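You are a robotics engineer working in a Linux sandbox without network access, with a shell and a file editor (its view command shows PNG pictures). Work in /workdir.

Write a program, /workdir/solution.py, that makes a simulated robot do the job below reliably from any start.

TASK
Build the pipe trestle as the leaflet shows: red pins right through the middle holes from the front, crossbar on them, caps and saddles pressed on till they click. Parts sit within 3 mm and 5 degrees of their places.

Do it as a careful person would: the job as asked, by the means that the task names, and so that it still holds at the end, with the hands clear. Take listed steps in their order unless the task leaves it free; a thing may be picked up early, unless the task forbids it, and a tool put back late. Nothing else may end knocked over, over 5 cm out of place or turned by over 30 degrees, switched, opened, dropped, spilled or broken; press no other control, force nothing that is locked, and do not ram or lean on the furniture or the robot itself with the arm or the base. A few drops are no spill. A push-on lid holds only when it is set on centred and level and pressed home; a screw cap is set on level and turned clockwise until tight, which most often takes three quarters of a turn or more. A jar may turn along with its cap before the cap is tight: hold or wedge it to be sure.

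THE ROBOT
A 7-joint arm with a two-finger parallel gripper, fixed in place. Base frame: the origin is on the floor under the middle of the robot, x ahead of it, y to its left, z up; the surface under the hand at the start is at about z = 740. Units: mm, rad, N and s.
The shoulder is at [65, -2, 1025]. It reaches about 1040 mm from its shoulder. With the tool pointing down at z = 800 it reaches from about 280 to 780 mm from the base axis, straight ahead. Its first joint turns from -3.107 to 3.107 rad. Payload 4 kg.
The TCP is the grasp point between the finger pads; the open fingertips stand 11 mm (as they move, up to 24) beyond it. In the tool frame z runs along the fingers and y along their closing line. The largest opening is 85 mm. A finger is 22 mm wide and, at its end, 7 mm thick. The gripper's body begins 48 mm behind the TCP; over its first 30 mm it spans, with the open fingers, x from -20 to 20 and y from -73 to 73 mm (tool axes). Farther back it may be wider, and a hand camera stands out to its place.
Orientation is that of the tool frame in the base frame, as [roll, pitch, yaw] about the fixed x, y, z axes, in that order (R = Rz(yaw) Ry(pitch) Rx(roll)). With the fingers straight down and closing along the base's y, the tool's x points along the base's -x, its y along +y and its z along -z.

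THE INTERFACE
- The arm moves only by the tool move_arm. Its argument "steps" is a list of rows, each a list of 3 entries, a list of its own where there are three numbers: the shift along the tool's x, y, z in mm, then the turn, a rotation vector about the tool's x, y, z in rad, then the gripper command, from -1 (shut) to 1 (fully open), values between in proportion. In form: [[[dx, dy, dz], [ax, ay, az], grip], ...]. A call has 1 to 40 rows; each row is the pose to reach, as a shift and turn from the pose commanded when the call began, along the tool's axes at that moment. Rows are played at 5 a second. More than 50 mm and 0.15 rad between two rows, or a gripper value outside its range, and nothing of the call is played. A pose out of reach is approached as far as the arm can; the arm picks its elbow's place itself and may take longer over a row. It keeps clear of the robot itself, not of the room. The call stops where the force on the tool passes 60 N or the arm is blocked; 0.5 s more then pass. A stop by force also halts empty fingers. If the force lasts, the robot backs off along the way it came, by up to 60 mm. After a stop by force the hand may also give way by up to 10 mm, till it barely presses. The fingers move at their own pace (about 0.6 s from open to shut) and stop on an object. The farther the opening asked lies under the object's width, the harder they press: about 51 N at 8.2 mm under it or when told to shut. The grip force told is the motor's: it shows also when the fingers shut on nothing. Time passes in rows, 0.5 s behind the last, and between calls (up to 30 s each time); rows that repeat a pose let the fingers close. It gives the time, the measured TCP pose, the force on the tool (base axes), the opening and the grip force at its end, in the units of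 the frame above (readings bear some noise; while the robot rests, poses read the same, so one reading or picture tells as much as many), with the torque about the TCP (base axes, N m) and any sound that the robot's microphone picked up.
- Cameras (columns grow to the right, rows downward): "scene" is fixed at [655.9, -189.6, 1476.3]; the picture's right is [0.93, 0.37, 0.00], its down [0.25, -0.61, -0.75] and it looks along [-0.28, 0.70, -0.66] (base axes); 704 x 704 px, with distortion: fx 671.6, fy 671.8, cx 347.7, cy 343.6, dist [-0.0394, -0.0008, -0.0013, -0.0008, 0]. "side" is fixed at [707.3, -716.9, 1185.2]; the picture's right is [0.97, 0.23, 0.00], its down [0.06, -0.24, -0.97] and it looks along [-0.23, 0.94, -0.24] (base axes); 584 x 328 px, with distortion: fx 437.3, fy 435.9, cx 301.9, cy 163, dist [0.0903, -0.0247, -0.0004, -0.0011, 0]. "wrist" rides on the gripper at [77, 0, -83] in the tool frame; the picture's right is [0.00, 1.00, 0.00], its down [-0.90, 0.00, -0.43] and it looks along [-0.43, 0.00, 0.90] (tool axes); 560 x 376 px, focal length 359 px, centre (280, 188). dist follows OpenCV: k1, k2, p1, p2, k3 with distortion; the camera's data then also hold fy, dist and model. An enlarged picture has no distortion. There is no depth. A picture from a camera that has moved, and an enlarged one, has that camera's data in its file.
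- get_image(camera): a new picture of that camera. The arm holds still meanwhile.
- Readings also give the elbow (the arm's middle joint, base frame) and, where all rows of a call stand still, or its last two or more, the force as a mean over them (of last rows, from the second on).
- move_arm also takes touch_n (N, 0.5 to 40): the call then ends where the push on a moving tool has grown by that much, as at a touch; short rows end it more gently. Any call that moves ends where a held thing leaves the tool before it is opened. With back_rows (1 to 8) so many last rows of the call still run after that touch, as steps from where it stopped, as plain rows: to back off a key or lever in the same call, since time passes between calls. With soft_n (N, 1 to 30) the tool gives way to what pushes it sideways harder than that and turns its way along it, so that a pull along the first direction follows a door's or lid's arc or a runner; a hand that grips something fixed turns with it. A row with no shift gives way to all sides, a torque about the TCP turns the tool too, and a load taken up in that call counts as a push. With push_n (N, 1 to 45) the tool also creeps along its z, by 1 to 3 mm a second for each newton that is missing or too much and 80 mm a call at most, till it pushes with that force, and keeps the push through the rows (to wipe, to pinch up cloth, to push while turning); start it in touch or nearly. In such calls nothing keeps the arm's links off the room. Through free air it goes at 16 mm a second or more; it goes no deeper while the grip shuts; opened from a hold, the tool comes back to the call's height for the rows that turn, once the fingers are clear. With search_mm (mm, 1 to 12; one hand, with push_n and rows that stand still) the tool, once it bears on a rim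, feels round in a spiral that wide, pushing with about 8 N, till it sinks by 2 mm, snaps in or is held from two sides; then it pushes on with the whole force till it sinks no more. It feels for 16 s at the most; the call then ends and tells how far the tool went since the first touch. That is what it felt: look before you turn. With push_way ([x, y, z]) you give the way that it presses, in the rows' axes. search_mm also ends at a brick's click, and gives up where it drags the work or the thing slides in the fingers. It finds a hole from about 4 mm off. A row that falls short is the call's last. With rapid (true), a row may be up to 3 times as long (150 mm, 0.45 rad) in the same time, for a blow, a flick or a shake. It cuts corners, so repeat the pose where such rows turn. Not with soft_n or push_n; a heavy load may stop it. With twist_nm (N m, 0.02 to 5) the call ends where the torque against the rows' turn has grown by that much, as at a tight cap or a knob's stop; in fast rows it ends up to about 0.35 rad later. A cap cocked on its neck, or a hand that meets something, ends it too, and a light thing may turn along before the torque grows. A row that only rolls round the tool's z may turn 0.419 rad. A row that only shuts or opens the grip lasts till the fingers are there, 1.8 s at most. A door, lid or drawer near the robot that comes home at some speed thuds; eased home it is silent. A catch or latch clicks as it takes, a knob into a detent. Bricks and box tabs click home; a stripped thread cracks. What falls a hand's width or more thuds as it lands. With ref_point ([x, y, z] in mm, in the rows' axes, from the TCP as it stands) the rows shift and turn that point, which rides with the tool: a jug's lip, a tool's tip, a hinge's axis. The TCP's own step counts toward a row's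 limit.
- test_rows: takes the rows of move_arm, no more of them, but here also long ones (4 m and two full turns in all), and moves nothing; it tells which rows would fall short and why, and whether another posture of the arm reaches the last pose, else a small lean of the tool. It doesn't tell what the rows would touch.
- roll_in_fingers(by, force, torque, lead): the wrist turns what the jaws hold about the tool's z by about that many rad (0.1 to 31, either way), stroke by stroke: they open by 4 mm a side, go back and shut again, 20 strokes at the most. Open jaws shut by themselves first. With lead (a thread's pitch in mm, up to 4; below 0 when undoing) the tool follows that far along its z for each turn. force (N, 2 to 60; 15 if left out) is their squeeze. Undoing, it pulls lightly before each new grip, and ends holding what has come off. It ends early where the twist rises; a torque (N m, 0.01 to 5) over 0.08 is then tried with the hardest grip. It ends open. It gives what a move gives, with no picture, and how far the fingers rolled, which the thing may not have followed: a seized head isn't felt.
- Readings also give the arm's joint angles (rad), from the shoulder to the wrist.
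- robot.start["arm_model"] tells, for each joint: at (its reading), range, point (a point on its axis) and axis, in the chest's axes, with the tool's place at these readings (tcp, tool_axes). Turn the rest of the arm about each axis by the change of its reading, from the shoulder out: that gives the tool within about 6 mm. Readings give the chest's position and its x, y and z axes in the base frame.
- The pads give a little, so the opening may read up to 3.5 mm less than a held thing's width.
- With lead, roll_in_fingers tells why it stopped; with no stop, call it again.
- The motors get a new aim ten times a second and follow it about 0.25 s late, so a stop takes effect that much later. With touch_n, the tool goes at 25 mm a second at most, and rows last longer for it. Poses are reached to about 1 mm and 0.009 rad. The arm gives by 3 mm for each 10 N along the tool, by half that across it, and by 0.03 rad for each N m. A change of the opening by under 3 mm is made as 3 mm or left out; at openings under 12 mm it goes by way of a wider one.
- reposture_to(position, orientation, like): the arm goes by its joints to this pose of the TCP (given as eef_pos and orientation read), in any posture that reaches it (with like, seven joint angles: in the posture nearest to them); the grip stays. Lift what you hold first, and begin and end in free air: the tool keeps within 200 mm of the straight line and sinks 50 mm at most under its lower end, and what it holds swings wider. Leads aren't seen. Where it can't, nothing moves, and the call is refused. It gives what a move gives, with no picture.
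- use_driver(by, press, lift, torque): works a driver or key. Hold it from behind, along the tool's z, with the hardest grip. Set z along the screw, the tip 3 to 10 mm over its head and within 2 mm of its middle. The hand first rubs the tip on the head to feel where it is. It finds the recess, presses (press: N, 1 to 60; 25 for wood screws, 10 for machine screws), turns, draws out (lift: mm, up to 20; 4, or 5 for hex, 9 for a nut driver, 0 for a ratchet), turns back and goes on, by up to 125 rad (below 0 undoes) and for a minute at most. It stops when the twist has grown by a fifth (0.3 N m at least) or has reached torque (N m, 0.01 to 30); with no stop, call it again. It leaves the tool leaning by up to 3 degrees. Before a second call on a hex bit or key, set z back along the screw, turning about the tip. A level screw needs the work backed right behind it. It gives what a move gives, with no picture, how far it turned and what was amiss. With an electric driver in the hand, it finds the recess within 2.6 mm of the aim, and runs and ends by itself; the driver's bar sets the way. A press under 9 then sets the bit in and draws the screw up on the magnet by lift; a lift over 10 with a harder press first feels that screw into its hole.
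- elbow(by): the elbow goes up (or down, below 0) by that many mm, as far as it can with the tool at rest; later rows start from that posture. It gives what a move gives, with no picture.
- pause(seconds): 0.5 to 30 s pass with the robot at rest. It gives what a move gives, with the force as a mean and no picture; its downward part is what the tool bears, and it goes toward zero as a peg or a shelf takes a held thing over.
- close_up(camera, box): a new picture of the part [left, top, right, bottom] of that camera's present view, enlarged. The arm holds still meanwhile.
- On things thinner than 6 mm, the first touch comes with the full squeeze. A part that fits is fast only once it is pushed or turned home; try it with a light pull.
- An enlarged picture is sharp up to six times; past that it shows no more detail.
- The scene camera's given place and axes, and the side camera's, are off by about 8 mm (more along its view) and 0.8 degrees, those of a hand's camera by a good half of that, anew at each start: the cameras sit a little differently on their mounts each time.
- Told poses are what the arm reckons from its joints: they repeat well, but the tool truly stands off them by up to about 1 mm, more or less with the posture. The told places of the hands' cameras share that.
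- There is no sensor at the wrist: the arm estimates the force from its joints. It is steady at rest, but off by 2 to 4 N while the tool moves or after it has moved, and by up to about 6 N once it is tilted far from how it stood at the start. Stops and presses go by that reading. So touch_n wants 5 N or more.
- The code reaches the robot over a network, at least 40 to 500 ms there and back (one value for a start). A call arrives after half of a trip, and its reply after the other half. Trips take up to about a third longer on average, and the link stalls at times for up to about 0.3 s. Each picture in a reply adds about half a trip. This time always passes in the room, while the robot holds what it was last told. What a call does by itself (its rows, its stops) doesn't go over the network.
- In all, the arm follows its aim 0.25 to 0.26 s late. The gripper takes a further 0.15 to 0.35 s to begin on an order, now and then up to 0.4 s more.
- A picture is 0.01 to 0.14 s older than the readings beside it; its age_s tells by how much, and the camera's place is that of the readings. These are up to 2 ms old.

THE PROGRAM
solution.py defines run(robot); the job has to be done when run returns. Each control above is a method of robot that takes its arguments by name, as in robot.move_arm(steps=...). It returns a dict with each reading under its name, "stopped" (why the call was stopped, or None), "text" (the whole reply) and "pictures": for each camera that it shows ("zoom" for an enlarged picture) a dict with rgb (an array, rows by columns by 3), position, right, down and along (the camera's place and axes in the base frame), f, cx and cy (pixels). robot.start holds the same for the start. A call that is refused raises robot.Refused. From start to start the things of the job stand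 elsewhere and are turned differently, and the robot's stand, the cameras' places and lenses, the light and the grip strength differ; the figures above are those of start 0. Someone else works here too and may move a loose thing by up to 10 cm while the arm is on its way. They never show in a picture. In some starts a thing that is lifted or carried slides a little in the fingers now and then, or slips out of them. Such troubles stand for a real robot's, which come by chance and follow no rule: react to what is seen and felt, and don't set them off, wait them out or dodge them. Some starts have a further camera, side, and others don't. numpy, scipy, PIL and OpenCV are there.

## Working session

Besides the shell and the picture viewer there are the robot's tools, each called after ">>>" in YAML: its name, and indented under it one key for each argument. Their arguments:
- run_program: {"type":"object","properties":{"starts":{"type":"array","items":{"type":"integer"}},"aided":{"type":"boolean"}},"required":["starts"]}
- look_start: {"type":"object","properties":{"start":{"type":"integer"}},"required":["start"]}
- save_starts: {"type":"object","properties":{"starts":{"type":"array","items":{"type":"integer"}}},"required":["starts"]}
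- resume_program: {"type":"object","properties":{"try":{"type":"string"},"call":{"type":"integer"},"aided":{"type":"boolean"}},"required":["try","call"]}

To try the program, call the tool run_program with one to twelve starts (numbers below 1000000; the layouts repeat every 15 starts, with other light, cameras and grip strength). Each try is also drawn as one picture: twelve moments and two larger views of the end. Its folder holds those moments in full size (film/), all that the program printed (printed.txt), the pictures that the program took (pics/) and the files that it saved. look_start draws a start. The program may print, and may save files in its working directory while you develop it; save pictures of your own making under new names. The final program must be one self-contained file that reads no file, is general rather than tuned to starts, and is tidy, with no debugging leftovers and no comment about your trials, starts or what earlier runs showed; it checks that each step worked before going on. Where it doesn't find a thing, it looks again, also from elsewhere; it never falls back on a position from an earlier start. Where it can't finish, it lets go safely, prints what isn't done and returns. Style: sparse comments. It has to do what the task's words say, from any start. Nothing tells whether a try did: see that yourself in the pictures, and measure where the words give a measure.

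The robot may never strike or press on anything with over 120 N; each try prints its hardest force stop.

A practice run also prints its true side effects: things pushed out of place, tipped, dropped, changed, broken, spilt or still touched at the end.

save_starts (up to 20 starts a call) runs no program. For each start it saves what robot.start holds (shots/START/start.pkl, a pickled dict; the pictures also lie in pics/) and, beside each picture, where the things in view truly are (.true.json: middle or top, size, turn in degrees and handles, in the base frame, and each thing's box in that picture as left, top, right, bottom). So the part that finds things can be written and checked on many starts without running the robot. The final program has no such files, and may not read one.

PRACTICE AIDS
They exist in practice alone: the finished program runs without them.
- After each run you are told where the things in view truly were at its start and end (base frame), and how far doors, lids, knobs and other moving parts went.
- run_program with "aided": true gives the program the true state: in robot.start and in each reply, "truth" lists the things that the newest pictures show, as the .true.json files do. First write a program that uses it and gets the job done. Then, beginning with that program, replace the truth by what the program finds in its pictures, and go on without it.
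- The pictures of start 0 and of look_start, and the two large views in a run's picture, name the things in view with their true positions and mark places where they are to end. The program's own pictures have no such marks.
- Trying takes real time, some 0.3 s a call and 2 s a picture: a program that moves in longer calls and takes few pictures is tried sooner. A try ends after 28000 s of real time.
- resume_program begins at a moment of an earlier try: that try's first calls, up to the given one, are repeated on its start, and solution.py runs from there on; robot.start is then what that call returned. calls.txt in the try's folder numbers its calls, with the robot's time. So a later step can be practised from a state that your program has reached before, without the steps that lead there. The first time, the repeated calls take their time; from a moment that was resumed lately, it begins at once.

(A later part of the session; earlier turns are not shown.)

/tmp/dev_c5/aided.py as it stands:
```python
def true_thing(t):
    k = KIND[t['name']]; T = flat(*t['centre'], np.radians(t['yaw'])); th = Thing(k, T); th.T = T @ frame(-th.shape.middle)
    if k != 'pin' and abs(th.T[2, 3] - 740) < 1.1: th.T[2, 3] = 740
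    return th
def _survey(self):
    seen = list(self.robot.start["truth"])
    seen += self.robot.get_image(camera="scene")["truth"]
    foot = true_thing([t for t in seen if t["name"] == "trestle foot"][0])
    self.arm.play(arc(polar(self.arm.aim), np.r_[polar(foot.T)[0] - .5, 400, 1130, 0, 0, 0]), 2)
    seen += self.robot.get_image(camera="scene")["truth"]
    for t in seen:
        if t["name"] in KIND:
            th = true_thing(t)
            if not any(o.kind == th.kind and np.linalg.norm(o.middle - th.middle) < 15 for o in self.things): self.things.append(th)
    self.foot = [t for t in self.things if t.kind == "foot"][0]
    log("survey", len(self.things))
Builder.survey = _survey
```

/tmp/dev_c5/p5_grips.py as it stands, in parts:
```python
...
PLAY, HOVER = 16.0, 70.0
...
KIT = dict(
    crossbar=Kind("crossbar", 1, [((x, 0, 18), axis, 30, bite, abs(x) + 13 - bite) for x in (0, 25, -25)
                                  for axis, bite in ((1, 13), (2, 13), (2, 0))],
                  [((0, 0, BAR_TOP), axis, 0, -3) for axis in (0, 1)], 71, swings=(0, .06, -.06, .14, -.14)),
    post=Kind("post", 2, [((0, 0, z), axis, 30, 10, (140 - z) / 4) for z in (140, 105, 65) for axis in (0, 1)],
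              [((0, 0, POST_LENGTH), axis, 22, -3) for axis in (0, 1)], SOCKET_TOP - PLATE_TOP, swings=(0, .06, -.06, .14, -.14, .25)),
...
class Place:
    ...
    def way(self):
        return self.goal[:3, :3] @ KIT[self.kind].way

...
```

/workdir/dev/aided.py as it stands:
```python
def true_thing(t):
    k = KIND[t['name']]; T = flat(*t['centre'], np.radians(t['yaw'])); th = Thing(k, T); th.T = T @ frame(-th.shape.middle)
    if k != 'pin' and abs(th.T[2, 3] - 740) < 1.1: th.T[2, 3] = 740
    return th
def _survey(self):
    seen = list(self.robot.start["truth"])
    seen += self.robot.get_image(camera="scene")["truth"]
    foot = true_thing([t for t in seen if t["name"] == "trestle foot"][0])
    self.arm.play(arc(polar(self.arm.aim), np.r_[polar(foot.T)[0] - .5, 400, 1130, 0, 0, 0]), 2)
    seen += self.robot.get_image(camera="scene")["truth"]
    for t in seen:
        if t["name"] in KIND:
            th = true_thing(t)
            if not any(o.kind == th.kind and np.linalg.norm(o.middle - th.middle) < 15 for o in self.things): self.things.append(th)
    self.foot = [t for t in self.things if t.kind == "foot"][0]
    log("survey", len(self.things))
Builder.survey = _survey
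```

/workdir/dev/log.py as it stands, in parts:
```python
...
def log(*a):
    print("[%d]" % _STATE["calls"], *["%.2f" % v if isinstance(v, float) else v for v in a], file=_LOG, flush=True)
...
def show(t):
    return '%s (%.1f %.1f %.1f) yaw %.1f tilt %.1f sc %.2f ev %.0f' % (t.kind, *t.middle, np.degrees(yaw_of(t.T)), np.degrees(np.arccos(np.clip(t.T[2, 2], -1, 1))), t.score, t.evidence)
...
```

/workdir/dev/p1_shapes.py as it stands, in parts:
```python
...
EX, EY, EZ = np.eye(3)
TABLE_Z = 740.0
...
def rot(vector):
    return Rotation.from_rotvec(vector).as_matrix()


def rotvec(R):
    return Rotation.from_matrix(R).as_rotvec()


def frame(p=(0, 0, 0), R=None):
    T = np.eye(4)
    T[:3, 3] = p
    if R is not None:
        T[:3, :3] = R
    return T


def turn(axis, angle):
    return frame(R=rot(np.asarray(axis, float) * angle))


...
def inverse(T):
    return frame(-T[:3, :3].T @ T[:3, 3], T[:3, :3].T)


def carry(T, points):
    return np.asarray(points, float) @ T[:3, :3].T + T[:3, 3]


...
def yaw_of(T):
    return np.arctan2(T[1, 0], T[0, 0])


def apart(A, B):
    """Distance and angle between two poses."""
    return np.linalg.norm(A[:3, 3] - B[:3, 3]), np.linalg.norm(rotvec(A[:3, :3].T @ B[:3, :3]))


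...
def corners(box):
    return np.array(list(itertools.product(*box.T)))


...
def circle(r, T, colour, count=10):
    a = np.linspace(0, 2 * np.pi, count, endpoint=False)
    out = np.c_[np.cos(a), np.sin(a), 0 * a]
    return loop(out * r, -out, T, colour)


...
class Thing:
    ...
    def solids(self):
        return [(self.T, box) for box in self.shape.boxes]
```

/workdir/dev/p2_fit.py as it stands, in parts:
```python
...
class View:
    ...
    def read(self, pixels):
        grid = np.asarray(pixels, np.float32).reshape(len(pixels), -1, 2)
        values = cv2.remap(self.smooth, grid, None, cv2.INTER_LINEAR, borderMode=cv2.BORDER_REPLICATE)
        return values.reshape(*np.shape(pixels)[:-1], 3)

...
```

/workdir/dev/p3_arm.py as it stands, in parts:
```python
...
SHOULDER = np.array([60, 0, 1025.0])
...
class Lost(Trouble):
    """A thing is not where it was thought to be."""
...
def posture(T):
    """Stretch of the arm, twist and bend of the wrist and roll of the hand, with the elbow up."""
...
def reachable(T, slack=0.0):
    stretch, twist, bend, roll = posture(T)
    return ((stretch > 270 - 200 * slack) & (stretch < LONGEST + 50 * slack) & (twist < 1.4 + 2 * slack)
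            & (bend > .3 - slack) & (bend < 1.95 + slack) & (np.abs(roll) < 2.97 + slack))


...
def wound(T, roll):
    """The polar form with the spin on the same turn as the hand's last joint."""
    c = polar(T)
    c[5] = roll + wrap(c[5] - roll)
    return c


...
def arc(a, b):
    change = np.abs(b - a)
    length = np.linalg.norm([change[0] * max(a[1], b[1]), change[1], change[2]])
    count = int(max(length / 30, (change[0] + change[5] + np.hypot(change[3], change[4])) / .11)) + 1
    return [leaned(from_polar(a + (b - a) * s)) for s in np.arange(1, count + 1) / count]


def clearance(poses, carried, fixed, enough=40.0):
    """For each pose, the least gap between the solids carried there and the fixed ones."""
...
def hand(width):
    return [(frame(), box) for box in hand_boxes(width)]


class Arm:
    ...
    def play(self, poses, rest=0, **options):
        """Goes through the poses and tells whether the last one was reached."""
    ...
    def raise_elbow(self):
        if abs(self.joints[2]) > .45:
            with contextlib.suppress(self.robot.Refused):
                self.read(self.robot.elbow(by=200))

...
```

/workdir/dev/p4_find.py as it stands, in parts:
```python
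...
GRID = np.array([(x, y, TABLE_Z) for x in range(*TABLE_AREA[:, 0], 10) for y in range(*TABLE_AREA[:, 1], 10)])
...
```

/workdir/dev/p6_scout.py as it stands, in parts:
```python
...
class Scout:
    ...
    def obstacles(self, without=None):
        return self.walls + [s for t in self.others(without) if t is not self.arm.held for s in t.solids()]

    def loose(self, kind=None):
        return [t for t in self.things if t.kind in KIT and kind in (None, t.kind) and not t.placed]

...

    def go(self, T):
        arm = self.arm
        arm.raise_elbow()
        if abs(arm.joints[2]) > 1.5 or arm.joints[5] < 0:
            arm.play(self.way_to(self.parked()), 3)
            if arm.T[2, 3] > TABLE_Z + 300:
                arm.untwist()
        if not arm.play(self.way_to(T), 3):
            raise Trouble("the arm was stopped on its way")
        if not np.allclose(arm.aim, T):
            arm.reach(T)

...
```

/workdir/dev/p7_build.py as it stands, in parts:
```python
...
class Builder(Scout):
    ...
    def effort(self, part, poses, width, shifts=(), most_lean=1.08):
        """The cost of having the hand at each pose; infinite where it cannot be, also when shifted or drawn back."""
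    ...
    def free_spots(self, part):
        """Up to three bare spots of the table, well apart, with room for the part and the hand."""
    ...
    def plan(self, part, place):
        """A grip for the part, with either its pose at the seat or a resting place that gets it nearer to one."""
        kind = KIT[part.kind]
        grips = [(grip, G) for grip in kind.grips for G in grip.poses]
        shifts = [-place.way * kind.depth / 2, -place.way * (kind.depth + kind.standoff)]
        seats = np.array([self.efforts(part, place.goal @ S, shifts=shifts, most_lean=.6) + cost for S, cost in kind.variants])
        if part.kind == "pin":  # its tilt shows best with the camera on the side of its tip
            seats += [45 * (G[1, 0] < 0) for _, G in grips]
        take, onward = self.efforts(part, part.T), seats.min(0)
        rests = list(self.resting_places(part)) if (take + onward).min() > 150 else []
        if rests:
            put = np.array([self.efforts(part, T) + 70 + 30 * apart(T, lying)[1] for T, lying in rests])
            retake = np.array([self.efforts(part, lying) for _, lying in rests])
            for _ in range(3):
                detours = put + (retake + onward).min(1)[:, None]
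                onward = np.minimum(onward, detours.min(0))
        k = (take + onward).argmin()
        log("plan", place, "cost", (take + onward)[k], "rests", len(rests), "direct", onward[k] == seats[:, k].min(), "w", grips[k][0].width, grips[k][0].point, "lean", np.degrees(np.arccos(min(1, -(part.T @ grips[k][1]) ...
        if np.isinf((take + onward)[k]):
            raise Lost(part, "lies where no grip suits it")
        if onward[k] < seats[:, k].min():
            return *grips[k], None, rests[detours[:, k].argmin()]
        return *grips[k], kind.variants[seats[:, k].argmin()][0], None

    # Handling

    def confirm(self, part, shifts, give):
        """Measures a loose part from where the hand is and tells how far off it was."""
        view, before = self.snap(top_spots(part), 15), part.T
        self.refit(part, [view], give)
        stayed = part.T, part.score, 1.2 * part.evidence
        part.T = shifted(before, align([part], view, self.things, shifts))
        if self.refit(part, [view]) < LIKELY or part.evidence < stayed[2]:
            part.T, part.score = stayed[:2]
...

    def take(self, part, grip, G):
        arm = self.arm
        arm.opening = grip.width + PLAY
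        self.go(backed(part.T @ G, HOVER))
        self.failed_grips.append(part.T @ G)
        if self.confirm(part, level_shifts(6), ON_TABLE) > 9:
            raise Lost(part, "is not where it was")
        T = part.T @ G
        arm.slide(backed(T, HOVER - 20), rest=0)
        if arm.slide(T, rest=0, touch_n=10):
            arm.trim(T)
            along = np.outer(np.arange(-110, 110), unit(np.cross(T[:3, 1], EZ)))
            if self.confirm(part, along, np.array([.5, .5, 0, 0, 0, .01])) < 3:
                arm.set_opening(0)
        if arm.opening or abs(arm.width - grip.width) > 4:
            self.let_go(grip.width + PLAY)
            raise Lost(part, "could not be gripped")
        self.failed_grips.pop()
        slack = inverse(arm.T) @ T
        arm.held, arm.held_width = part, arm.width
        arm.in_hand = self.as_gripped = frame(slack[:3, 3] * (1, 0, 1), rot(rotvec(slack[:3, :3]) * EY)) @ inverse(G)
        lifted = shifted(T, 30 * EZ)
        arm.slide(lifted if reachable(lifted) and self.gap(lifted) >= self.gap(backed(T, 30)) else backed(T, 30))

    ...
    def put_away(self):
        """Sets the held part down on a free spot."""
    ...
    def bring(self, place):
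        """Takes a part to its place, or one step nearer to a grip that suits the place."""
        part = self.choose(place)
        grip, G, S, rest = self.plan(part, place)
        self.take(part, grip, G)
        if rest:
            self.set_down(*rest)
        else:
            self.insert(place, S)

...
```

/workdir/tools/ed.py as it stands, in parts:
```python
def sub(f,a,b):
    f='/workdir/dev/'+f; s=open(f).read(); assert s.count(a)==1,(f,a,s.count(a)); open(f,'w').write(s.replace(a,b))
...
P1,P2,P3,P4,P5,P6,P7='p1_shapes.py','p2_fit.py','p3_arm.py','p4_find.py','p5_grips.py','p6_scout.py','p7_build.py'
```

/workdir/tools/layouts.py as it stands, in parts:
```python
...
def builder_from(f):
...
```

```bash
cd /workdir && ls runs/017_start35 | grep -v -E '^(fit|al)[0-9]' | tr '\n' ' '; echo; ls runs/017_start38 | grep -v -E '^(fit|al)[0-9]' | tr '\n' ' '; cat dev/dbg.py; cat > /tmp/t6.py <<'E'
exec(open('/workdir/dev/dbg.py').read()); exec(open('/workdir/tools/layouts.py').read())
import sys
b,P,views=builder_from(sys.argv[1]); kind=sys.argv[2]
for t in b.things: print(show(t), t.placed)
for T,box in b.walls: print('wall',T[:3,3],np.degrees(yaw_of(T)))
part=min(b.loose(kind),key=lambda t:t.T[2,2])
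place=[p for p in P if p.kind==kind and not p.part][0]
print(part.T)
for grip in KIT[kind].grips:
    poses=part.T@grip.poses
    lean=np.arccos(np.clip(-poses[:,2,2],-1,1))
    ok=lean<1.08
    r=reachable(poses)
    fl=clearance(poses,hand(grip.width)[:2]+hand(grip.width+PLAY),b.floor,3)
    gap=clearance(poses,hand(grip.width+PLAY),b.obstacles(part),20)
    c=b.effort(part,poses,grip.width)
    print(grip.point,grip.width,len(poses),'lean ok',ok.sum(),'reach',(ok&r).sum(),'floor',(ok&r&(fl>2)).sum(),'gap',(ok&r&(fl>2)&(gap>1.5)).sum(),'max gap',gap[ok&r].max() if (ok&r).any() else None,'cost',c.min())
print('spots',b.free_spots(part))
try: print(b.plan(part,place)[0].point)
except Trouble as e: print(e)
E
python3 /tmp/t6.py runs/017_start35/scan2.pkl post; python3 /tmp/t6.py runs/017_start38/scan2.pkl crossbar;  python3 /tmp/t6.py runs/017_start14/scan3.pkl crossbar
```

```text
calls.txt film film.png log.txt pics printed.txt scan1.pkl scan10.pkl scan11.pkl scan12.pkl scan13.pkl scan2.pkl scan3.pkl scan4.pkl scan5.pkl scan6.pkl scan7.pkl scan8.pkl scan9.pkl solution.py study1.jpg study1.pkl study10.jpg study10.pkl study11.jpg study11.pkl study2.jpg study2.pkl study3.jpg study3.pkl study4.jpg study4.pkl study5.jpg study5.pkl study6.jpg study6.pkl study7.jpg study7.pkl study8.jpg study8.pkl study9.jpg study9.pkl views1.jpg views10.jpg views11.jpg views12.jpg views13.jpg views2.jpg views3.jpg views4.jpg views5.jpg views6.jpg views7.jpg views8.jpg views9.jpg 
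calls.txt film film.png log.txt pics printed.txt scan1.pkl scan10.pkl scan11.pkl scan12.pkl scan13.pkl scan2.pkl scan3.pkl scan4.pkl scan5.pkl scan6.pkl scan7.pkl scan8.pkl scan9.pkl solution.py views1.jpg views10.jpg views11.jpg views12.jpg views13.jpg views2.jpg views3.jpg views4.jpg views5.jpg views6.jpg views7.jpg views8.jpg views9.jpg import sys,pickle,glob,time,os
sys.path.insert(0,'/workdir/tools'); from mont import mont
for f in sorted(glob.glob('/workdir/dev/p[0-9]_*.py')): exec(compile(''.join(l if '#dbg' not in l else '\n' for l in open(f)),f,'exec'))
np.set_printoptions(precision=2,suppress=True,linewidth=170)
_s=open('/workdir/dev/log.py').read()
exec(_s[_s.index('KIND ='):_s.index('def log(')]); exec(_s[_s.index('def overlay'):_s.index('def log_fit')])
_s=open('/workdir/dev/aided.py').read(); exec(_s[:_s.index('def _survey')])
def scene_view(pic,cam=None):
    return View(pic,frame(pic['position'],np.c_[pic['right'],pic['down'],pic['along']]),cam or Camera(),[])
def unpack(d,cam=None):
    if cam is None: cam=Camera(); cam.fix=d['fix']
    return View(dict(rgb=cv2.imdecode(d['jpg'],1),f=d['f'],cx=d['centre'][0]+.5,cy=d['centre'][1]+.5),d['told'],cam,d['hand'])
def mk(rows):
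    out=[]
    for r in rows:
        t=Thing(r[0],r[1]); t.placed=r[2]; out.append(t)
    return out
foot (515.8 384.4 767.0) yaw -108.6 tilt 0.0 sc 0.00 ev 0 False
leaflet (772.7 532.5 872.5) yaw -40.5 tilt 60.0 sc 0.00 ev 0 False
crossbar (256.2 498.9 758.0) yaw -0.4 tilt 0.0 sc 0.00 ev 0 False
post (191.8 682.4 825.0) yaw 21.5 tilt 0.0 sc 0.00 ev 0 False
pin (571.3 146.8 755.0) yaw -41.9 tilt 0.0 sc 0.00 ev 0 False
pin (615.8 106.3 755.0) yaw -41.7 tilt 0.0 sc 0.00 ev 0 False
saddle (802.6 307.7 755.5) yaw 111.9 tilt 0.0 sc 0.00 ev 0 False
cap (679.9 286.4 750.5) yaw 29.2 tilt 0.0 sc 0.00 ev 0 False
cap (641.8 242.1 750.5) yaw 23.2 tilt 0.0 sc 0.00 ev 0 False
post (524.3 600.9 755.0) yaw 61.3 tilt 90.0 sc 0.00 ev 0 False
wall [1010.  -95.    0.] -6.009005957494523
wall [1035.  380.    0.] 1.507435758774968
wall [820. 780.   0.] 45.00000000000001
wall [435. 990.   0.] 89.99999999999999
wall [105. 835.   0.] 135.0
wall [ 960. -380.    0.] -89.99999999999999
[[  0.48   0.     0.88 449.7 ]
 [  0.88   0.    -0.48 641.74]
 [ -0.     1.    -0.   755.  ]
 [  0.     0.     0.     1.  ]]
[  0.   0. 140.] 30 74 lean ok 30 reach 0 floor 0 gap 0 max gap None cost inf
[  0.   0. 140.] 30 74 lean ok 0 reach 0 floor 0 gap 0 max gap None cost inf
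[  0.   0. 105.] 30 60 lean ok 30 reach 0 floor 0 gap 0 max gap None cost inf
[  0.   0. 105.] 30 60 lean ok 0 reach 0 floor 0 gap 0 max gap None cost inf
[ 0.  0. 65.] 30 60 lean ok 30 reach 0 floor 0 gap 0 max gap None cost inf
[ 0.  0. 65.] 30 60 lean ok 0 reach 0 floor 0 gap 0 max gap None cost inf
spots [array([690.,   0., 740.])]
the post lies where no grip suits it
foot (443.3 298.4 767.0) yaw 5.9 tilt 0.0 sc 0.00 ev 0 False
leaflet (633.9 549.8 872.5) yaw -59.1 tilt 60.0 sc 0.00 ev 0 False
post (343.3 287.9 837.0) yaw 5.9 tilt 0.0 sc 0.00 ev 0 True
post (542.1 308.3 837.0) yaw 5.9 tilt 0.0 sc 0.00 ev 0 True
pin (344.3 276.7 847.0) yaw 5.9 tilt 0.0 sc 0.00 ev 0 True
pin (543.3 297.3 847.0) yaw 5.9 tilt 0.0 sc 0.00 ev 0 True
saddle (688.1 267.8 755.5) yaw 134.6 tilt 0.0 sc 0.00 ev 0 False
saddle (745.8 239.1 755.5) yaw 149.4 tilt 0.0 sc 0.00 ev 0 False
cap (583.2 152.3 750.5) yaw 86.1 tilt 0.0 sc 0.00 ev 0 False
crossbar (448.5 372.5 758.0) yaw 3.0 tilt 0.0 sc 0.00 ev 0 False
wall [ 950. -255.    0.] -27.216111557307475
wall [1040.  195.    0.] 0.0
wall [790. 725.   0.] 44.43273359014207
wall [435. 985.   0.] 87.27368900609373
wall [140. 810.   0.] 133.45184230102205
[[  1.    -0.05   0.   448.51]
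 [  0.05   1.     0.   372.54]
 [  0.     0.     1.   740.  ]
 [  0.     0.     0.     1.  ]]
[ 0.  0. 18.] 30 48 lean ok 24 reach 20 floor 20 gap 0 max gap -1.9276290737431907 cost inf
[ 0.  0. 18.] 30 48 lean ok 0 reach 0 floor 0 gap 0 max gap None cost inf
[ 0.  0. 18.] 30 64 lean ok 0 reach 0 floor 0 gap 0 max gap None cost inf
[25.  0. 18.] 30 52 lean ok 26 reach 18 floor 18 gap 0 max gap -3.198177999113355 cost inf
[25.  0. 18.] 30 52 lean ok 0 reach 0 floor 0 gap 0 max gap None cost inf
[25.  0. 18.] 30 56 lean ok 0 reach 0 floor 0 gap 0 max gap None cost inf
[-25.   0.  18.] 30 52 lean ok 26 reach 20 floor 20 gap 0 max gap -0.7705970033404128 cost inf
[-25.   0.  18.] 30 52 lean ok 0 reach 0 floor 0 gap 0 max gap None cost inf
[-25.   0.  18.] 30 56 lean ok 0 reach 0 floor 0 gap 0 max gap None cost inf
spots [array([240., 510., 740.]), array([360., 510., 740.]), array([120., 510., 740.])]
the crossbar lies where no grip suits it
foot (482.0 -4.3 767.0) yaw 84.1 tilt 0.0 sc 0.00 ev 0 False
leaflet (776.3 -23.0 872.5) yaw -106.5 tilt 60.0 sc 0.00 ev 0 False
post (492.0 95.0 837.0) yaw 84.0 tilt 0.0 sc 0.00 ev 0 True
post (471.0 -104.1 837.0) yaw 84.0 tilt 0.0 sc 0.00 ev 0 True
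pin (502.9 93.9 847.0) yaw 84.1 tilt 0.0 sc 0.00 ev 0 True
saddle (589.0 -264.2 755.5) yaw 64.0 tilt 0.0 sc 0.00 ev 0 False
saddle (675.9 -367.3 755.5) yaw 22.5 tilt 0.0 sc 0.00 ev 0 False
cap (518.5 -251.6 750.5) yaw 78.3 tilt 0.0 sc 0.00 ev 0 False
cap (499.9 -367.7 750.5) yaw -1.7 tilt 0.0 sc 0.00 ev 0 False
pin (482.0 -105.2 847.0) yaw 84.1 tilt 0.0 sc 0.00 ev 0 True
crossbar (404.9 29.0 763.7) yaw 92.1 tilt 22.3 sc 0.00 ev 0 False
wall [635. 520.   0.] 89.99999999999999
wall [ 520. -650.    0.] -89.99999999999999
wall [ 905. -540.    0.] -46.27303002005671
wall [1020.   45.    0.] 0.0
[[ -0.04  -0.92  -0.38 411.71]
 [  1.    -0.03  -0.02  29.23]
 [  0.    -0.38   0.93 747.05]
 [  0.     0.     0.     1.  ]]
[ 0.  0. 18.] 30 48 lean ok 24 reach 6 floor 0 gap 0 max gap 13.049261216323934 cost inf
[ 0.  0. 18.] 30 48 lean ok 0 reach 0 floor 0 gap 0 max gap None cost inf
[ 0.  0. 18.] 30 64 lean ok 0 reach 0 floor 0 gap 0 max gap None cost inf
[25.  0. 18.] 30 52 lean ok 26 reach 9 floor 0 gap 0 max gap 14.618053260899877 cost inf
[25.  0. 18.] 30 52 lean ok 0 reach 0 floor 0 gap 0 max gap None cost inf
[25.  0. 18.] 30 56 lean ok 0 reach 0 floor 0 gap 0 max gap None cost inf
[-25.   0.  18.] 30 52 lean ok 26 reach 8 floor 0 gap 0 max gap 11.678196953718803 cost inf
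[-25.   0.  18.] 30 52 lean ok 0 reach 0 floor 0 gap 0 max gap None cost inf
[-25.   0.  18.] 30 56 lean ok 0 reach 0 floor 0 gap 0 max gap None cost inf
spots [array([480., 330., 740.]), array([600., 330., 740.])]
the crossbar lies where no grip suits it
```

```bash
cd /workdir && for d in runs/0*; do if [ -f $d/log.txt ] && ! grep -q 'DROP' $d/log.txt && grep -q 'slipped' $d/log.txt; then echo "== $d"; grep -n -B4 'slipped' $d/log.txt | cut -c1-190 | grep -E 'mv|slipped' ; fi; done | head -120; sed -n 1,229p dev/p2_fit.py | head -5
```

```text
== runs/013_start26
94-[87]   mv t=188 3 [490.3  51.8 773.2] err [ 0.3  0.  -0.1] [ 1. -1.  0.] F [ 1.  1. -0.] w 17.60 j3,7 0.00 1.19   
95-[88]   mv t=189 4 [490.5  52.5 803.4] err [0.5 0.7 0.1] [ 1. -1.  0.] F [ 1. -1. -1.] w 17.60 j3,7 0.04 1.21   
96-[89]   mv t=190 22 [490.   51.6 909.9] err [ -8.7 -86.9  -5.3] [    0.    -2. -1240.] F [ 0. -0. -1.] w 0.00 j3,7 0.04 1.16  stopped in row 5: the held thing left the tool; the commanded 
97:[89] !! trouble the pin slipped out of the fingers
== runs/014_start14
160-[121]   mv t=251 15 [513.8  92.9 977.5] err [-3.   0.5  0.6] [-1. -2.  7.] F [ 2. -2.  0.] w 17.60 j3,7 -1.24 2.24   
161-[122]   mv t=253 4 [517.4  92.2 977. ] err [ 0.6 -0.2  0.1] [-1. -2. -2.] F [2. 0. 0.] w 17.60 j3,7 -1.23 2.23   
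163-[125]   mv t=258 11 [593.6  84.8 865.8] err [0.8 0.2 0.5] [-0.  0. -2.] F [1. 1. 0.] w 0.00 j3,7 -0.32 2.69  stopped in row 9: the held thing left the tool; the commanded pose is now the
164:[125] !! trouble right pin the pin slipped out of the fingers
193-[143]   mv t=307 4 [554.6  72.  768.5] err [-0.4 -0.1 -0. ] [ 2. -3. -3.] F [2. 0. 0.] w 34.00 j3,7 0.04 -0.11   
195-[145]   mv t=309 3 [554.6  71.9 768.5] err [-0.4 -0.2 -0. ] [ 2. -3. -3.] F [2. 0. 0.] w 17.60 j3,7 0.04 -0.11   
196-[146]   mv t=311 4 [558.8  71.7 798.4] err [-0.1 -0.   0.1] [ 2. -4. -2.] F [-0.  1. -1.] w 0.00 j3,7 0.04 -0.12  stopped in row 4: the held thing left the tool; the commanded pose is no
197:[146] !! trouble right pin the pin slipped out of the fingers
== runs/015_start14
53-[49]   mv t=106 3 [ 583.5 -154.3  893.3] err [-0.3 -0.4  0.1] [-4.  2. -1.] F [ 0. -1. -0.] w 30.00 j3,7 0.20 0.35   
54-[50]   mv t=108 4 [ 583.  -154.2  923.6] err [-0.8 -0.3  0.4] [-4.  2. -1.] F [ 2.  2. -5.] w 30.00 j3,7 0.20 0.34   
55-[51]   mv t=111 13 [480.1 -39.8 939.8] err [ 1.8 -0.5 15.8] [-5.  0. -2.] F [1. 1. 1.] w 0.00 j3,7 0.18 0.07  stopped in row 11: the held thing left the tool; the commanded pose is now th
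56:[51] !! trouble left post the post slipped out of the fingers
354-[276]   mv t=556 3 [ 675.  -367.6  768.5] err [ 0.1 -0.  -0.2] [-2.  3. -4.] F [1. 1. 1.] w 36.80 j3,7 0.14 1.06   
355-[277]   mv t=558 4 [ 675.  -367.5  799.2] err [0.1 0.1 0.5] [-2.  3. -4.] F [ 1.  0. -0.] w 36.80 j3,7 0.14 1.06   
356-[278]   mv t=563 22 [540.3 -54.7 956.3] err [ 42.3 -38.8   0.6] [  -2.    1. -161.] F [ 2. -1. -1.] w 0.00 j3,7 -0.07 1.46  stopped in row 20: the held thing left the tool; the commanded
357:[278] !! trouble right saddle the saddle slipped out of the fingers
== runs/015_start35
289-[212]   mv t=396 3 [728.4 214.  768.7] err [-0.1  0.3 -0. ] [-0. -3.  4.] F [-0.  0.  3.] w 33.50 j3,7 0.07 0.23   
290-[213]   mv t=398 4 [728.3 214.1 798.6] err [-0.2  0.4 -0.1] [-0. -3.  4.] F [-0. -0.  1.] w 33.50 j3,7 0.07 0.23   
291-[214]   mv t=401 20 [537.4 263.9 977.1] err [61.6 -1.7  0.2] [   0.   -6. -186.] F [ 1. -1.  2.] w 0.00 j3,7 -0.03 0.55  stopped in row 14: the held thing left the tool; the commanded po
292:[214] !! trouble right cap the cap slipped out of the fingers
== runs/015_start42
154-[116]   mv t=231 4 [509.5 122.6 773.2] err [-0.   0.3  0.4] [-1. -1.  1.] F [-1. -2.  1.] w 34.10 j3,7 0.36 0.75   
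156-[118]   mv t=233 3 [509.4 122.6 773.2] err [-0.1  0.3  0.4] [-1. -1.  1.] F [-1. -2.  1.] w 17.70 j3,7 0.36 0.75   
157-[119]   mv t=234 4 [509.6 122.2 803.5] err [ 0.1 -0.1  0.7] [-0. -3.  1.] F [-2. -2.  1.] w 8.10 j3,7 0.41 0.74   
158:[119] !! trouble right pin the pin slipped out of the fingers


# ---------------------------------------------------------------- fitting shapes to pictures

class Camera:
```

```bash
cd /workdir && cat dev/p2_fit.py; cat tools/ed.py; cat tools/build.py
```

```text
# ---------------------------------------------------------------- fitting shapes to pictures

class Camera:
    """Holds the correction to a camera's told pose, in its own axes, and the table's colour as it shows it."""

    def __init__(self):
        self.fix, self.table = np.eye(4), np.full(3, 128.0)


def sharpness(rgb):
    """By what factor some more blur flattens the strongest edges."""
    def slope(blur):
        grey = cv2.GaussianBlur(rgb.mean(2), (0, 0), blur)
        return cv2.magnitude(cv2.Sobel(grey, -1, 1, 0), cv2.Sobel(grey, -1, 0, 1)) + 1e-3

    fine, coarse = slope(.7), slope(1.5)
    return np.median((fine / coarse)[fine >= np.percentile(fine, 99.5)])


class View:
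    def __init__(self, picture, told, camera, hand):
        self.rgb = np.asarray(picture["rgb"], np.float32)
        self.f, self.centre = picture["f"], np.array([picture["cx"], picture["cy"]]) - .5
        if "dist" in picture:
            K = np.array([[self.f, 0, self.centre[0]], [0, picture.get("fy", self.f), self.centre[1]], [0, 0, 1]])
            plain = K.copy()
            plain[1, 1] = self.f
            self.rgb = cv2.undistort(self.rgb, K, np.asarray(picture["dist"], float), None, plain)
        self.size = np.array(self.rgb.shape[1::-1])
        self.told, self.camera, self.hand = told, camera, hand
        self.smooth = cv2.GaussianBlur(self.rgb, (0, 0), .7)
        self.slack = np.interp(sharpness(self.rgb), (1.4, 1.75), (1.3, .9))

    @property
    def T(self):
        return self.told @ self.camera.fix

    def pixels(self, points):
        Y = carry(inverse(self.T), points)
        return self.centre + self.f * Y[..., :2] / np.maximum(Y[..., 2:], 1.0)

    def scale(self, point):
        """Pixels for each mm at this point."""
        return self.f / max(carry(inverse(self.T), point)[2], 1.0)

    def on_level(self, pixels, z):
        T, offset = self.T, (np.asarray(pixels, float) - self.centre) / self.f
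        rays = np.concatenate([offset, np.ones_like(offset[..., :1])], -1) @ T[:3, :3].T
        return T[:3, 3] + rays * (z - T[2, 3]) / np.minimum(rays[..., 2:], -1e-3)

    def inside(self, pixels, border=3):
        return ((pixels > border) & (pixels < self.size - 1 - border)).all(-1)

    def read(self, pixels):
        grid = np.asarray(pixels, np.float32).reshape(len(pixels), -1, 2)
        values = cv2.remap(self.smooth, grid, None, cv2.INTER_LINEAR, borderMode=cv2.BORDER_REPLICATE)
        return values.reshape(*np.shape(pixels)[:-1], 3)

    def free_of(self, solids):
        """A mask of the pixels that show neither the hand nor one of the solids."""
        mask = np.zeros(self.rgb.shape[:2], np.uint8)
        mask[3:-3, 3:-3] = 1
        for T, box in [*self.hand, *solids]:
            Y = carry(inverse(self.T) @ T, corners(box + [[-1.5], [1.5]]))
            if Y[:, 2].min() > 1:
                uv = np.clip(self.centre + self.f * Y[:, :2] / Y[:, 2:], -2e4, 2e4)
                cv2.fillConvexPoly(mask, cv2.convexHull(uv.round().astype(np.int32)), 0)
        return mask


def hidden(points, eye, solids, grow=0.0):
    """Which points have one of the solids between them and the eye."""
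    result = np.zeros(len(points), bool)
    for T, box in solids:
        back = inverse(T)
        start = carry(back, points)
        way = carry(back, eye) - start + 1e-9
        a, b = (box[0] - grow - start) / way, (box[1] + grow - start) / way
        enter, leave = np.minimum(a, b).max(1), np.maximum(a, b).min(1)
        result |= (enter < leave) & (leave > 0) & (enter < 1)
    return result


def outline(shape, T, view):
    """Samples on the shape's silhouette: points, inward normals in the picture and colours."""
    gap = max(2.5, view.scale(carry(T, shape.middle)) * 1.2, shape.radius * view.scale(T[:3, 3]) / 25)
    hulls = []
    for vertices, colour in shape.pieces:
        X = carry(T, vertices)
        uv = view.pixels(X)
        order = cv2.convexHull(uv.astype(np.float32), returnPoints=False)[:, 0]
        X, uv = X[order], uv[order]
        side = np.roll(uv, -1, 0) - uv
        normal = unit(side[:, ::-1] * (-1, 1))
        normal *= np.sign((normal * (uv.mean(0) - uv)).sum())
        hulls.append((X, uv, np.linalg.norm(side, axis=1), normal, colour))
    found = []
    for X, uv, length, normal, colour in (hull for hull in hulls if hull[4] is not None):
        ends = np.cumsum(length)
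        at = np.arange(gap / 2, ends[-1], max(gap, ends[-1] / 400))
        k = np.searchsorted(ends, at)
        points = X[k] + (np.roll(X, -1, 0) - X)[k] * (1 - (ends[k] - at) / length[k])[:, None]
        outside = view.pixels(points) - normal[k] * 1.5
        free = np.ones(len(k), bool)
        for _, other, _, inward, _ in hulls:
            free &= (outside @ inward.T - (other * inward).sum(1)).min(1) < 0
        found.append(np.hstack([points, normal[k], np.tile(colour, (len(k), 1))])[free])
    return np.vstack(found) if found else np.zeros((0, 11))


def edge_samples(thing, view, solids):
    """The edges of the thing that this view should show."""
    shape, T, eye = thing.shape, thing.T, view.T[:3, 3]
    edges = shape.edges
    points, R = carry(T, edges[:, :3]), T[:3, :3]
    keep = (unit(eye - points) * (edges[:, 9:12] @ R.T)).sum(1) > .22
    keep &= ~hidden(points + edges[:, 9:12] @ R.T * .8, eye, thing.solids(), -.3)
    edges, points = edges[keep], points[keep]
    uv = view.pixels(points)
    normal = unit((view.pixels(points + edges[:, 3:6] @ R.T * .1) - uv)[:, ::-1] * (-1, 1))
    normal *= np.sign((normal * (view.pixels(points + edges[:, 6:9] @ R.T * .1) - uv)).sum(1, keepdims=True))
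    samples = np.vstack([np.hstack([points, normal, edges[:, 12:]]), outline(shape, T, view)])
    samples = samples[view.inside(view.pixels(samples[:, :3]))]
    samples = samples[~hidden(samples[:, :3], eye, solids, .2) & ~hidden(samples[:, :3], eye, view.hand, .8)]
    return samples[:, :3], samples[:, 3:5], samples[:, 5:]


def rise_of(change, colour):
    mixed = (change @ colour.reshape(-1, 2, 3).transpose(0, 2, 1)).max(2)
    return np.where(colour.any(1)[:, None], mixed, np.linalg.norm(change, axis=2))


def find_edges(view, uv, normal, colour, radius):
    """For each sample, the offset along its normal to the likeliest edge, and that edge's strength."""
    step = max(.25, radius / 20)
    lag = max(1, round(.75 / step))
    count = int(radius / step) + 2
    s = np.arange(-count - lag, count + lag + 1) * step
    along = (normal[:, ::-1] * (-1, 1))[:, None, None] * np.array([-1.5, 0, 1.5])[:, None]
    profile = view.read(uv[:, None, None] + s[:, None, None] * normal[:, None, None] + along).mean(2)
    change, s = profile[:, 2 * lag:] - profile[:, :-2 * lag], s[lag:-lag]
    rise = rise_of(change, colour)
    peak = (rise[:, 1:-1] >= rise[:, :-2]) & (rise[:, 1:-1] > rise[:, 2:]) & (rise[:, 1:-1] > 0)
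    merit = np.sqrt(np.abs(rise[:, 1:-1])) * peak * np.exp(-.5 * (s[1:-1] / (.7 * radius)) ** 2)
    k, rows = merit.argmax(1) + 1, np.arange(len(uv))
    a, b, c = rise[rows, k - 1], rise[rows, k], rise[rows, k + 1]
    offset = s[k] + step * np.clip(.5 * (a - c) / np.minimum(a - 2 * b + c, -1e-6), -1, 1)
    return offset, np.where(merit.max(1) > 0, b, 0)


def agreement(group, views, everything, shifts, width=.7):
    """For each shift, how well the edges of a group of things then lie on those seen, give or take a width."""
    merit, count = np.zeros(len(shifts)), 1
    for thing, view in itertools.product(group, views):
        X, normal, colour = edge_samples(thing, view, [s for t in everything if t is not thing for s in t.solids()])
        if len(X):
            uv = view.pixels(X[:, None] + shifts)
            across = normal[:, None] * max(1.0, width * view.scale(thing.middle))
            rise = rise_of(view.read(uv + across) - view.read(uv - across), colour)
            merit += (np.clip(rise, 0, None) / (np.abs(rise) + 15)).sum(0)
            count += len(X)
    return merit / max(count, 20 * len(views))


def align(group, view, everything, shifts):
    """The one of the shifts that fits best; small ones are likelier."""
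    log_align(group, view, everything, shifts)  #dbg
    return shifts[(agreement(group, [view], everything, shifts) - .1 * np.tanh(np.linalg.norm(shifts, axis=1) / 6)).argmax()]


def level_shifts(reach):
    steps = np.arange(-reach, reach + .1)
    return np.array([(x, y, 0) for x in steps for y in steps])


ON_TABLE, LEVEL, ANY_WAY = np.array([(30, 30, 0, 0, 0, .5), (30, 30, 15, 0, 0, .5), (10, 10, 10, .3, .3, .3)])


def fit(things, views, others=(), give=ON_TABLE, radii=(1.5, 1, .7, .5, .5), axes=None, camera_give=None):
    """Moves the things (and with camera_give the views' camera) until their edges lie on those seen.

    give tells how far each may shift and turn, along and about the axes (by default the base's).
    """
    axes = np.eye(3) if axes is None else axes
    spread = np.concatenate([np.tile(give, len(things)), np.zeros(6) if camera_give is None else camera_give])
    free, moved = spread > 0, np.zeros(len(spread))
    for radius in radii:
        rows, errors, limits = [], [], []
        for i, thing in enumerate(things):
            solids = [s for other in [*things, *others] if other is not thing for s in other.solids()]
            seen = met = 0
            for view in views:
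                X, normal, colour = edge_samples(thing, view, solids)
                if len(X) < 4:
                    continue
                scale = view.scale(thing.middle)
                reach = max(radius * scale, 1.6)
                offset, strength = find_edges(view, view.pixels(X), normal, colour, reach)
                ok = strength > 5
                seen += len(X)
                met += (np.clip(strength / 10, 0, 1) * (np.abs(offset) < max(view.slack, .45 * scale))).sum()
                Y, R = carry(inverse(view.T), X), view.T[:3, :3]
                g = np.c_[normal, -(normal * Y[:, :2]).sum(1) / Y[:, 2]] * view.f / Y[:, 2:]
                J = np.zeros((len(X), len(spread)))
                J[:, 6 * i:6 * i + 6] = np.hstack([g @ R.T @ axes, np.cross(X - thing.middle, g @ R.T) @ axes])
                J[:, -6:] = -np.hstack([g, np.cross(Y, g)])
                noise = max(.7, .35 * scale) / np.sqrt(np.clip(strength[ok] / 20, 0, 1))
                rows.append(J[ok] / noise[:, None])
                errors.append(offset[ok] / noise)
                limits.append(max(.3 * reach, .45) / noise)
            thing.score, thing.evidence = met / max(seen, 16), met - .45 * seen
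        if not rows:
            return
        J, error, limit = np.vstack(rows)[:, free], np.concatenate(errors), np.concatenate(limits)
        prior, delta = 1 / spread[free] ** 2, np.zeros(free.sum())
        for widen in (2, 1.4, 1, 1):
            weight = 1 / (1 + ((error - J @ delta) / (limit * widen)) ** 2) ** 2
            delta = np.linalg.solve(J.T @ (J * weight[:, None]) + np.diag(prior),
                                    J.T @ (error * weight) - prior * moved[free])
        change = np.zeros(len(spread))
        change[free] = delta
        moved += change
        for thing, (shift, spin) in zip(things, change.reshape(-1, 2, 3)):
            middle = thing.middle
            thing.T = frame(middle + axes @ shift, rot(axes @ spin)) @ shifted(thing.T, -middle)
        if camera_give is not None:
            views[0].camera.fix = views[0].camera.fix @ frame(change[-6:-3], rot(change[-3:]))
def sub(f,a,b):
    f='/workdir/dev/'+f; s=open(f).read(); assert s.count(a)==1,(f,a,s.count(a)); open(f,'w').write(s.replace(a,b))
def between(f,a,b,new):
    f='/workdir/dev/'+f; s=open(f).read(); i=s.index(a); j=s.index(b,i) if b else len(s); open(f,'w').write(s[:i]+new+s[j:])
P1,P2,P3,P4,P5,P6,P7='p1_shapes.py','p2_fit.py','p3_arm.py','p4_find.py','p5_grips.py','p6_scout.py','p7_build.py'
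#!/usr/bin/env python3
"""build.py [final|dev|aided]"""
import sys,glob,re
mode=sys.argv[1] if len(sys.argv)>1 else 'dev'
src=''.join(open(f).read() for f in sorted(glob.glob('/workdir/dev/p[0-9]_*.py')))
if mode=='final':
    src=''.join(l for l in src.splitlines(True) if '#dbg' not in l)
else:
    src+='\n\n'+open('/workdir/dev/log.py').read()
    for extra in sys.argv[2:]: src+='\n\n'+open('/workdir/dev/'+extra+'.py').read()
compile(src,'solution.py','exec')
open('/workdir/solution.py','w').write(src); print(mode,len(src.splitlines()),'lines')
```

```bash
cd /workdir && ls runs | awk -F_ '{print $1}' | uniq -c | tail -8; for n in $(seq 0 14); do ls -d runs/01[3-7]_start* | while read d; do s=${d##*start}; if [ $((s%15)) -eq $n ] && [ -f $d/scan1.pkl ]; then echo $d; fi; done | tail -1; done > /tmp/scans.txt; cat /tmp/scans.txt | tr '\n' ' '
cat > /tmp/t7.py <<'E'
exec(open('/workdir/dev/dbg.py').read()); exec(open('/workdir/tools/layouts.py').read())
ims=[]
for d in open('/tmp/scans.txt').read().split():
    b,P,views=builder_from('/workdir/'+d+'/scan1.pkl')
    im=np.zeros((110*3,165*3,3),np.uint8)
    px=lambda p:(int((1000-p[1])*.3),int((1050-p[0])*.3))
    for p in GRID[b.bare]: cv2.circle(im,px(p),2,(0,90,0),-1)
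    for t in b.things:
        for T,box in t.solids(): cv2.fillConvexPoly(im,cv2.convexHull(np.array([px(p) for p in carry(T,corners(box))])),(200,200,200))
    for T,box in b.walls: cv2.polylines(im,[cv2.convexHull(np.array([px(p) for p in carry(T,corners(box))]))],True,(0,0,255))
    for r in (380,680,750): cv2.circle(im,px(SHOULDER),int(r*.3),(255,100,0))
    for p in b.free_spots(b.loose('post')[0]): cv2.circle(im,px(p),4,(0,255,255),-1)
    for p in b.free_spots(b.loose('crossbar')[0]): cv2.circle(im,px(p),7,(255,0,255),1)
    cv2.putText(im,d[5:],(4,16),0,.5,(255,255,255))
    ims.append(im)
ims+=[ims[0]*0]*(-len(ims)%4)
cv2.imwrite('/tmp/maps.png',np.vstack([np.hstack(ims[k:k+4]) for k in range(0,len(ims),4)]))
E
python3 /tmp/t7.py
```

```text
      6 009
      8 010
      2 011
      3 012
      3 013
      6 014
      8 015
      5 017
runs/014_start15 runs/014_start16 runs/015_start32 runs/014_start19 runs/017_start35 runs/017_start36 runs/017_start38 runs/015_start39 runs/017_start41 runs/015_start42 runs/017_start14 
```

View /tmp/maps.png

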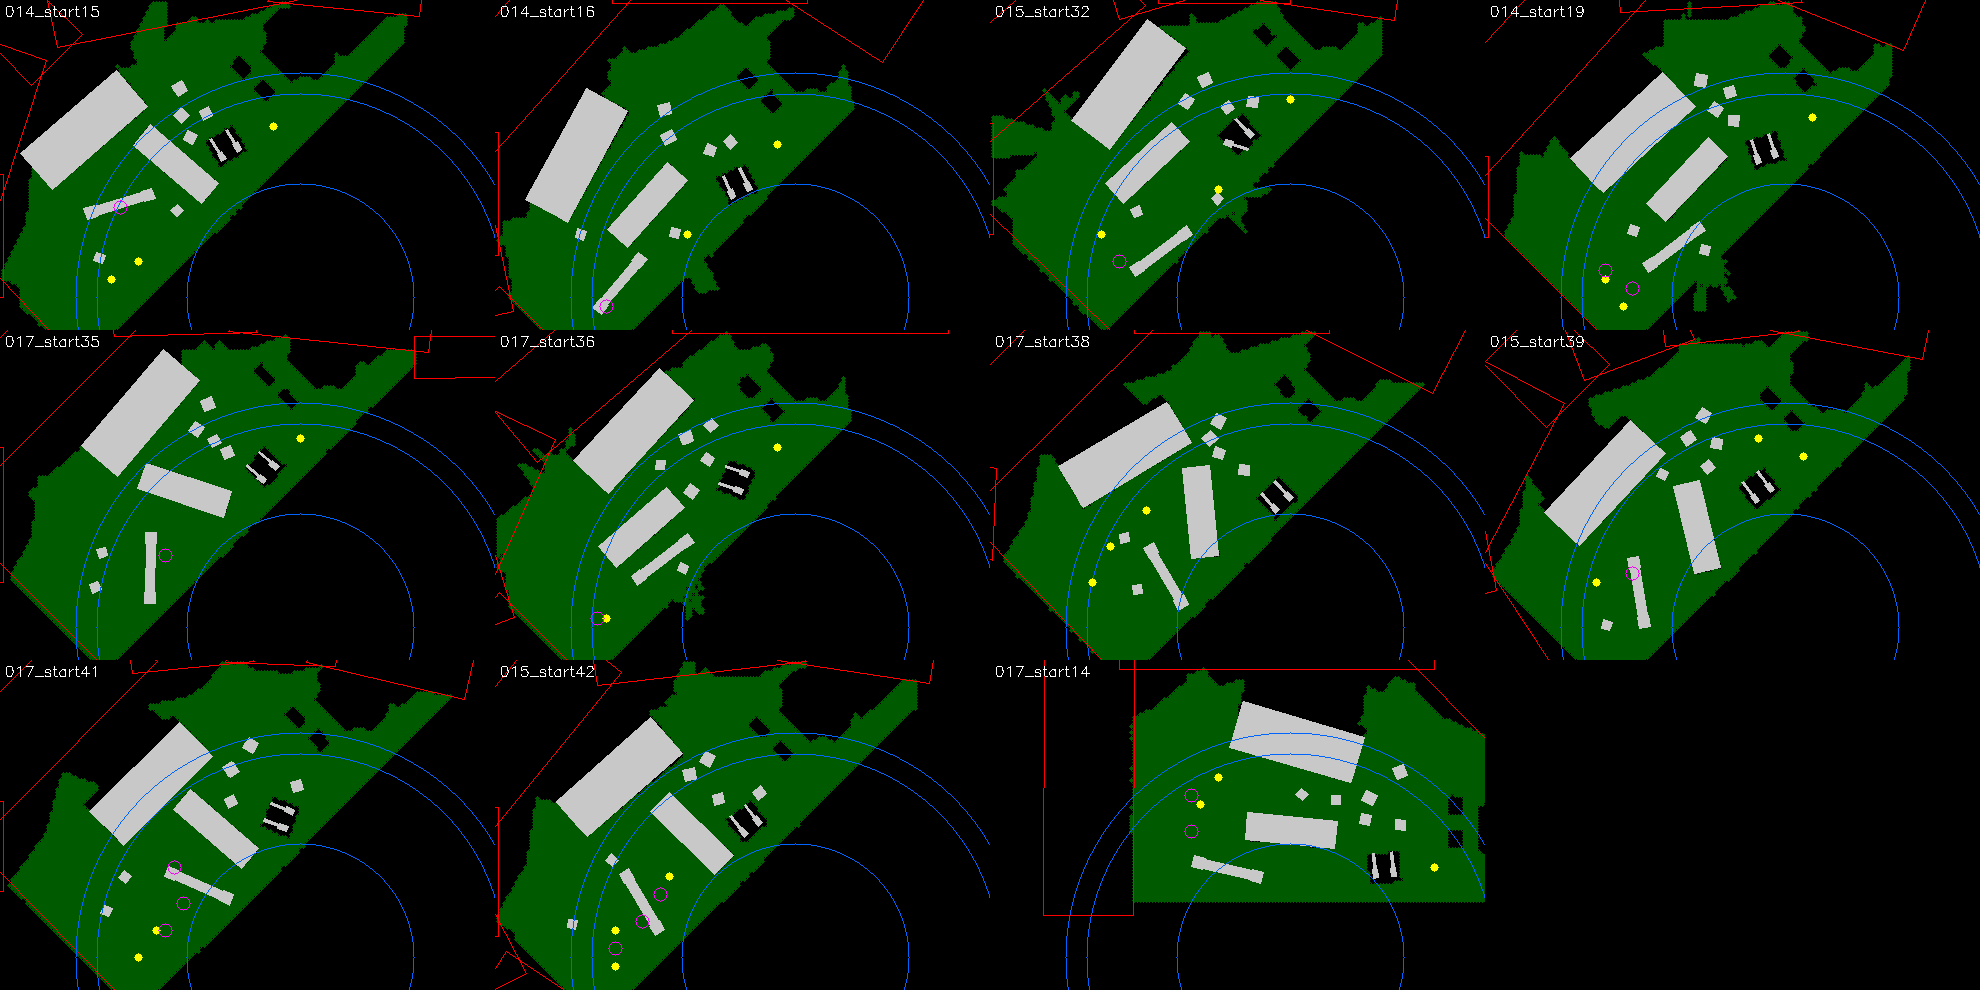

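```bash
cd /workdir && cp -r dev /tmp/dev_c6 && cat > /tmp/e1.py <<'E'
exec(open('/workdir/tools/ed.py').read())
sub(P7,'''        if np.isinf((take + onward)[k]):
            raise Lost(part, "lies where no grip suits it")
        if onward''','''        if np.isinf((take + onward)[k]):
            return None
        if onward''')
sub(P7,'''    # Handling
''','''    def awkward_grip(self, part):
        """A grip that leans across the part or takes it shallowly, as the hand comes and as it then holds the part."""
        options = []
        for grip, lean, back in itertools.product(KIT[part.kind].grips, np.linspace(-.48, .48, 9), (0, 3, 6, 10)):
            holds = grip.poses @ frame((0, 0, -back))
            poses = frame(grip.point) @ grip.poses @ turn(EX, lean) @ frame((0, 0, -back))
            poses[:, :3, 3] = grip.point - poses[:, :3, 2] * ((grip.point - holds[:, :3, 3]) * holds[:, :3, 2]).sum(1)[:, None]
            costs = self.effort(part, part.T @ poses, grip.width) + grip.cost + 200 * abs(lean) + 8 * back
            options += [(costs[k], grip, poses[k], holds[k]) for k in np.flatnonzero(np.isfinite(costs))]
        for _, grip, G, hold in sorted(options, key=lambda option: option[0]):
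            inside, shut = (clearance([G], hand(width)[:n], Thing(part.kind, frame()).solids())[0]
                            for width, n in ((grip.width + PLAY, None), (grip.width / 2, 2)))
            if inside > 2 and shut < -5:
                log("awkward", part.kind, grip.point, "cost", _, "lean", apart(G, hold)[1], "inside", inside, "shut", shut)  #dbg
                return grip, G, hold
        raise Lost(part, "lies where no grip suits it")

    # Handling
''')
sub(P7,'''    def take(self, part, grip, G):
''','''    def take(self, part, grip, G, hold):
''')
sub(P7,'''        if arm.opening or abs(arm.width - grip.width) > 4:
''','''        if arm.opening or not -4 < arm.width - grip.width < 4 + grip.width * apart(G, hold)[1]:
''')
sub(P7,'''        arm.held, arm.held_width = part, arm.width
''','''        arm.held, arm.held_width = part, min(arm.width, grip.width)
''')
sub(P7,'''rot(rotvec(slack[:3, :3]) * EY)) @ inverse(G)''','''rot(rotvec(slack[:3, :3]) * EY)) @ inverse(hold)''')
sub(P7,'''        grip, G, S, rest = self.plan(part, place)
        self.take(part, grip, G)
        if rest:
''','''        plan = self.plan(part, place)
        if not plan:
            self.take(part, *self.awkward_grip(part))
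            return self.put_away()
        grip, G, S, rest = plan
        self.take(part, grip, G, G)
        if rest:
''')
sub(P6,'''    def go(self, T):
        arm = self.arm
        arm.raise_elbow()
''','''    def keep_low(self, T):
        """Carries the held part just over the table toward T, as far as nothing stands in the way."""
        arm, fixed = self.arm, self.floor + self.obstacles()
        a, b = wound(arm.aim, arm.joints[6]), wound(T, posture(T)[3])
        low = a.copy()
        low[2] += max(0, TABLE_Z + 55 - carry(arm.held.T, arm.held.shape.corners)[:, 2].min())
        if b[2] > low[2] + 40 and low[2] > a[2]:
            b[2] = low[2]
            rise, across = arc(a, low), arc(low, b)
            gaps = np.min([clearance(frame(EZ * z) @ across, arm.solids(), fixed) for z in (0, 40, 80, 120)], axis=0)
            count = np.r_[(gaps > 18) & reachable(across), False].argmin()
            if count > 3 and clearance(rise, arm.solids(), fixed).min() > min(self.gap(arm.aim) - 1.5, 10):
                arm.play(rise + across[:count])

    def go(self, T):
        arm = self.arm
        arm.raise_elbow()
        if arm.held:
            self.keep_low(T)
''')
E
python3 /tmp/e1.py && sed -i 's/try: print(b.plan(part,place)\[0\].point)/try: g,G,h=b.awkward_grip(part); print(g.point,apart(G,h),(part.T@G))/' /tmp/t6.py && for a in "017_start35/scan2.pkl post" "017_start38/scan2.pkl crossbar" "017_start14/scan3.pkl crossbar"; do time python3 /tmp/t6.py runs/$a | tail -4; done
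```

```text
[ 0.  0. 65.] (np.float64(1.7463782768985987), np.float64(0.12)) [[  0.87  -0.46   0.17 504.22]
 [ -0.48  -0.88   0.04 609.91]
 [  0.13  -0.12  -0.98 769.33]
 [  0.     0.     0.     1.  ]]
[ 0.  0. 18.] (np.float64(3.944304526105059e-31), np.float64(0.0)) [[  1.     0.05   0.   448.51]
 [  0.05  -1.    -0.   372.54]
 [  0.     0.    -1.   778.2 ]
 [  0.     0.     0.     1.  ]]
[ 0.  0. 18.] (np.float64(1.6412449091800705), np.float64(0.11999999999999998)) [[  0.11   0.96   0.25 401.46]
 [  0.93  -0.01  -0.37  34.01]
 [ -0.35   0.27  -0.89 775.95]
 [  0.     0.     0.     1.  ]]
real	0m0.986s
user	0m1.133s
sys	0m0.046s

real	0m1.123s
user	0m1.281s
sys	0m0.040s

real	0m1.184s
user	0m1.348s
sys	0m0.041s
```

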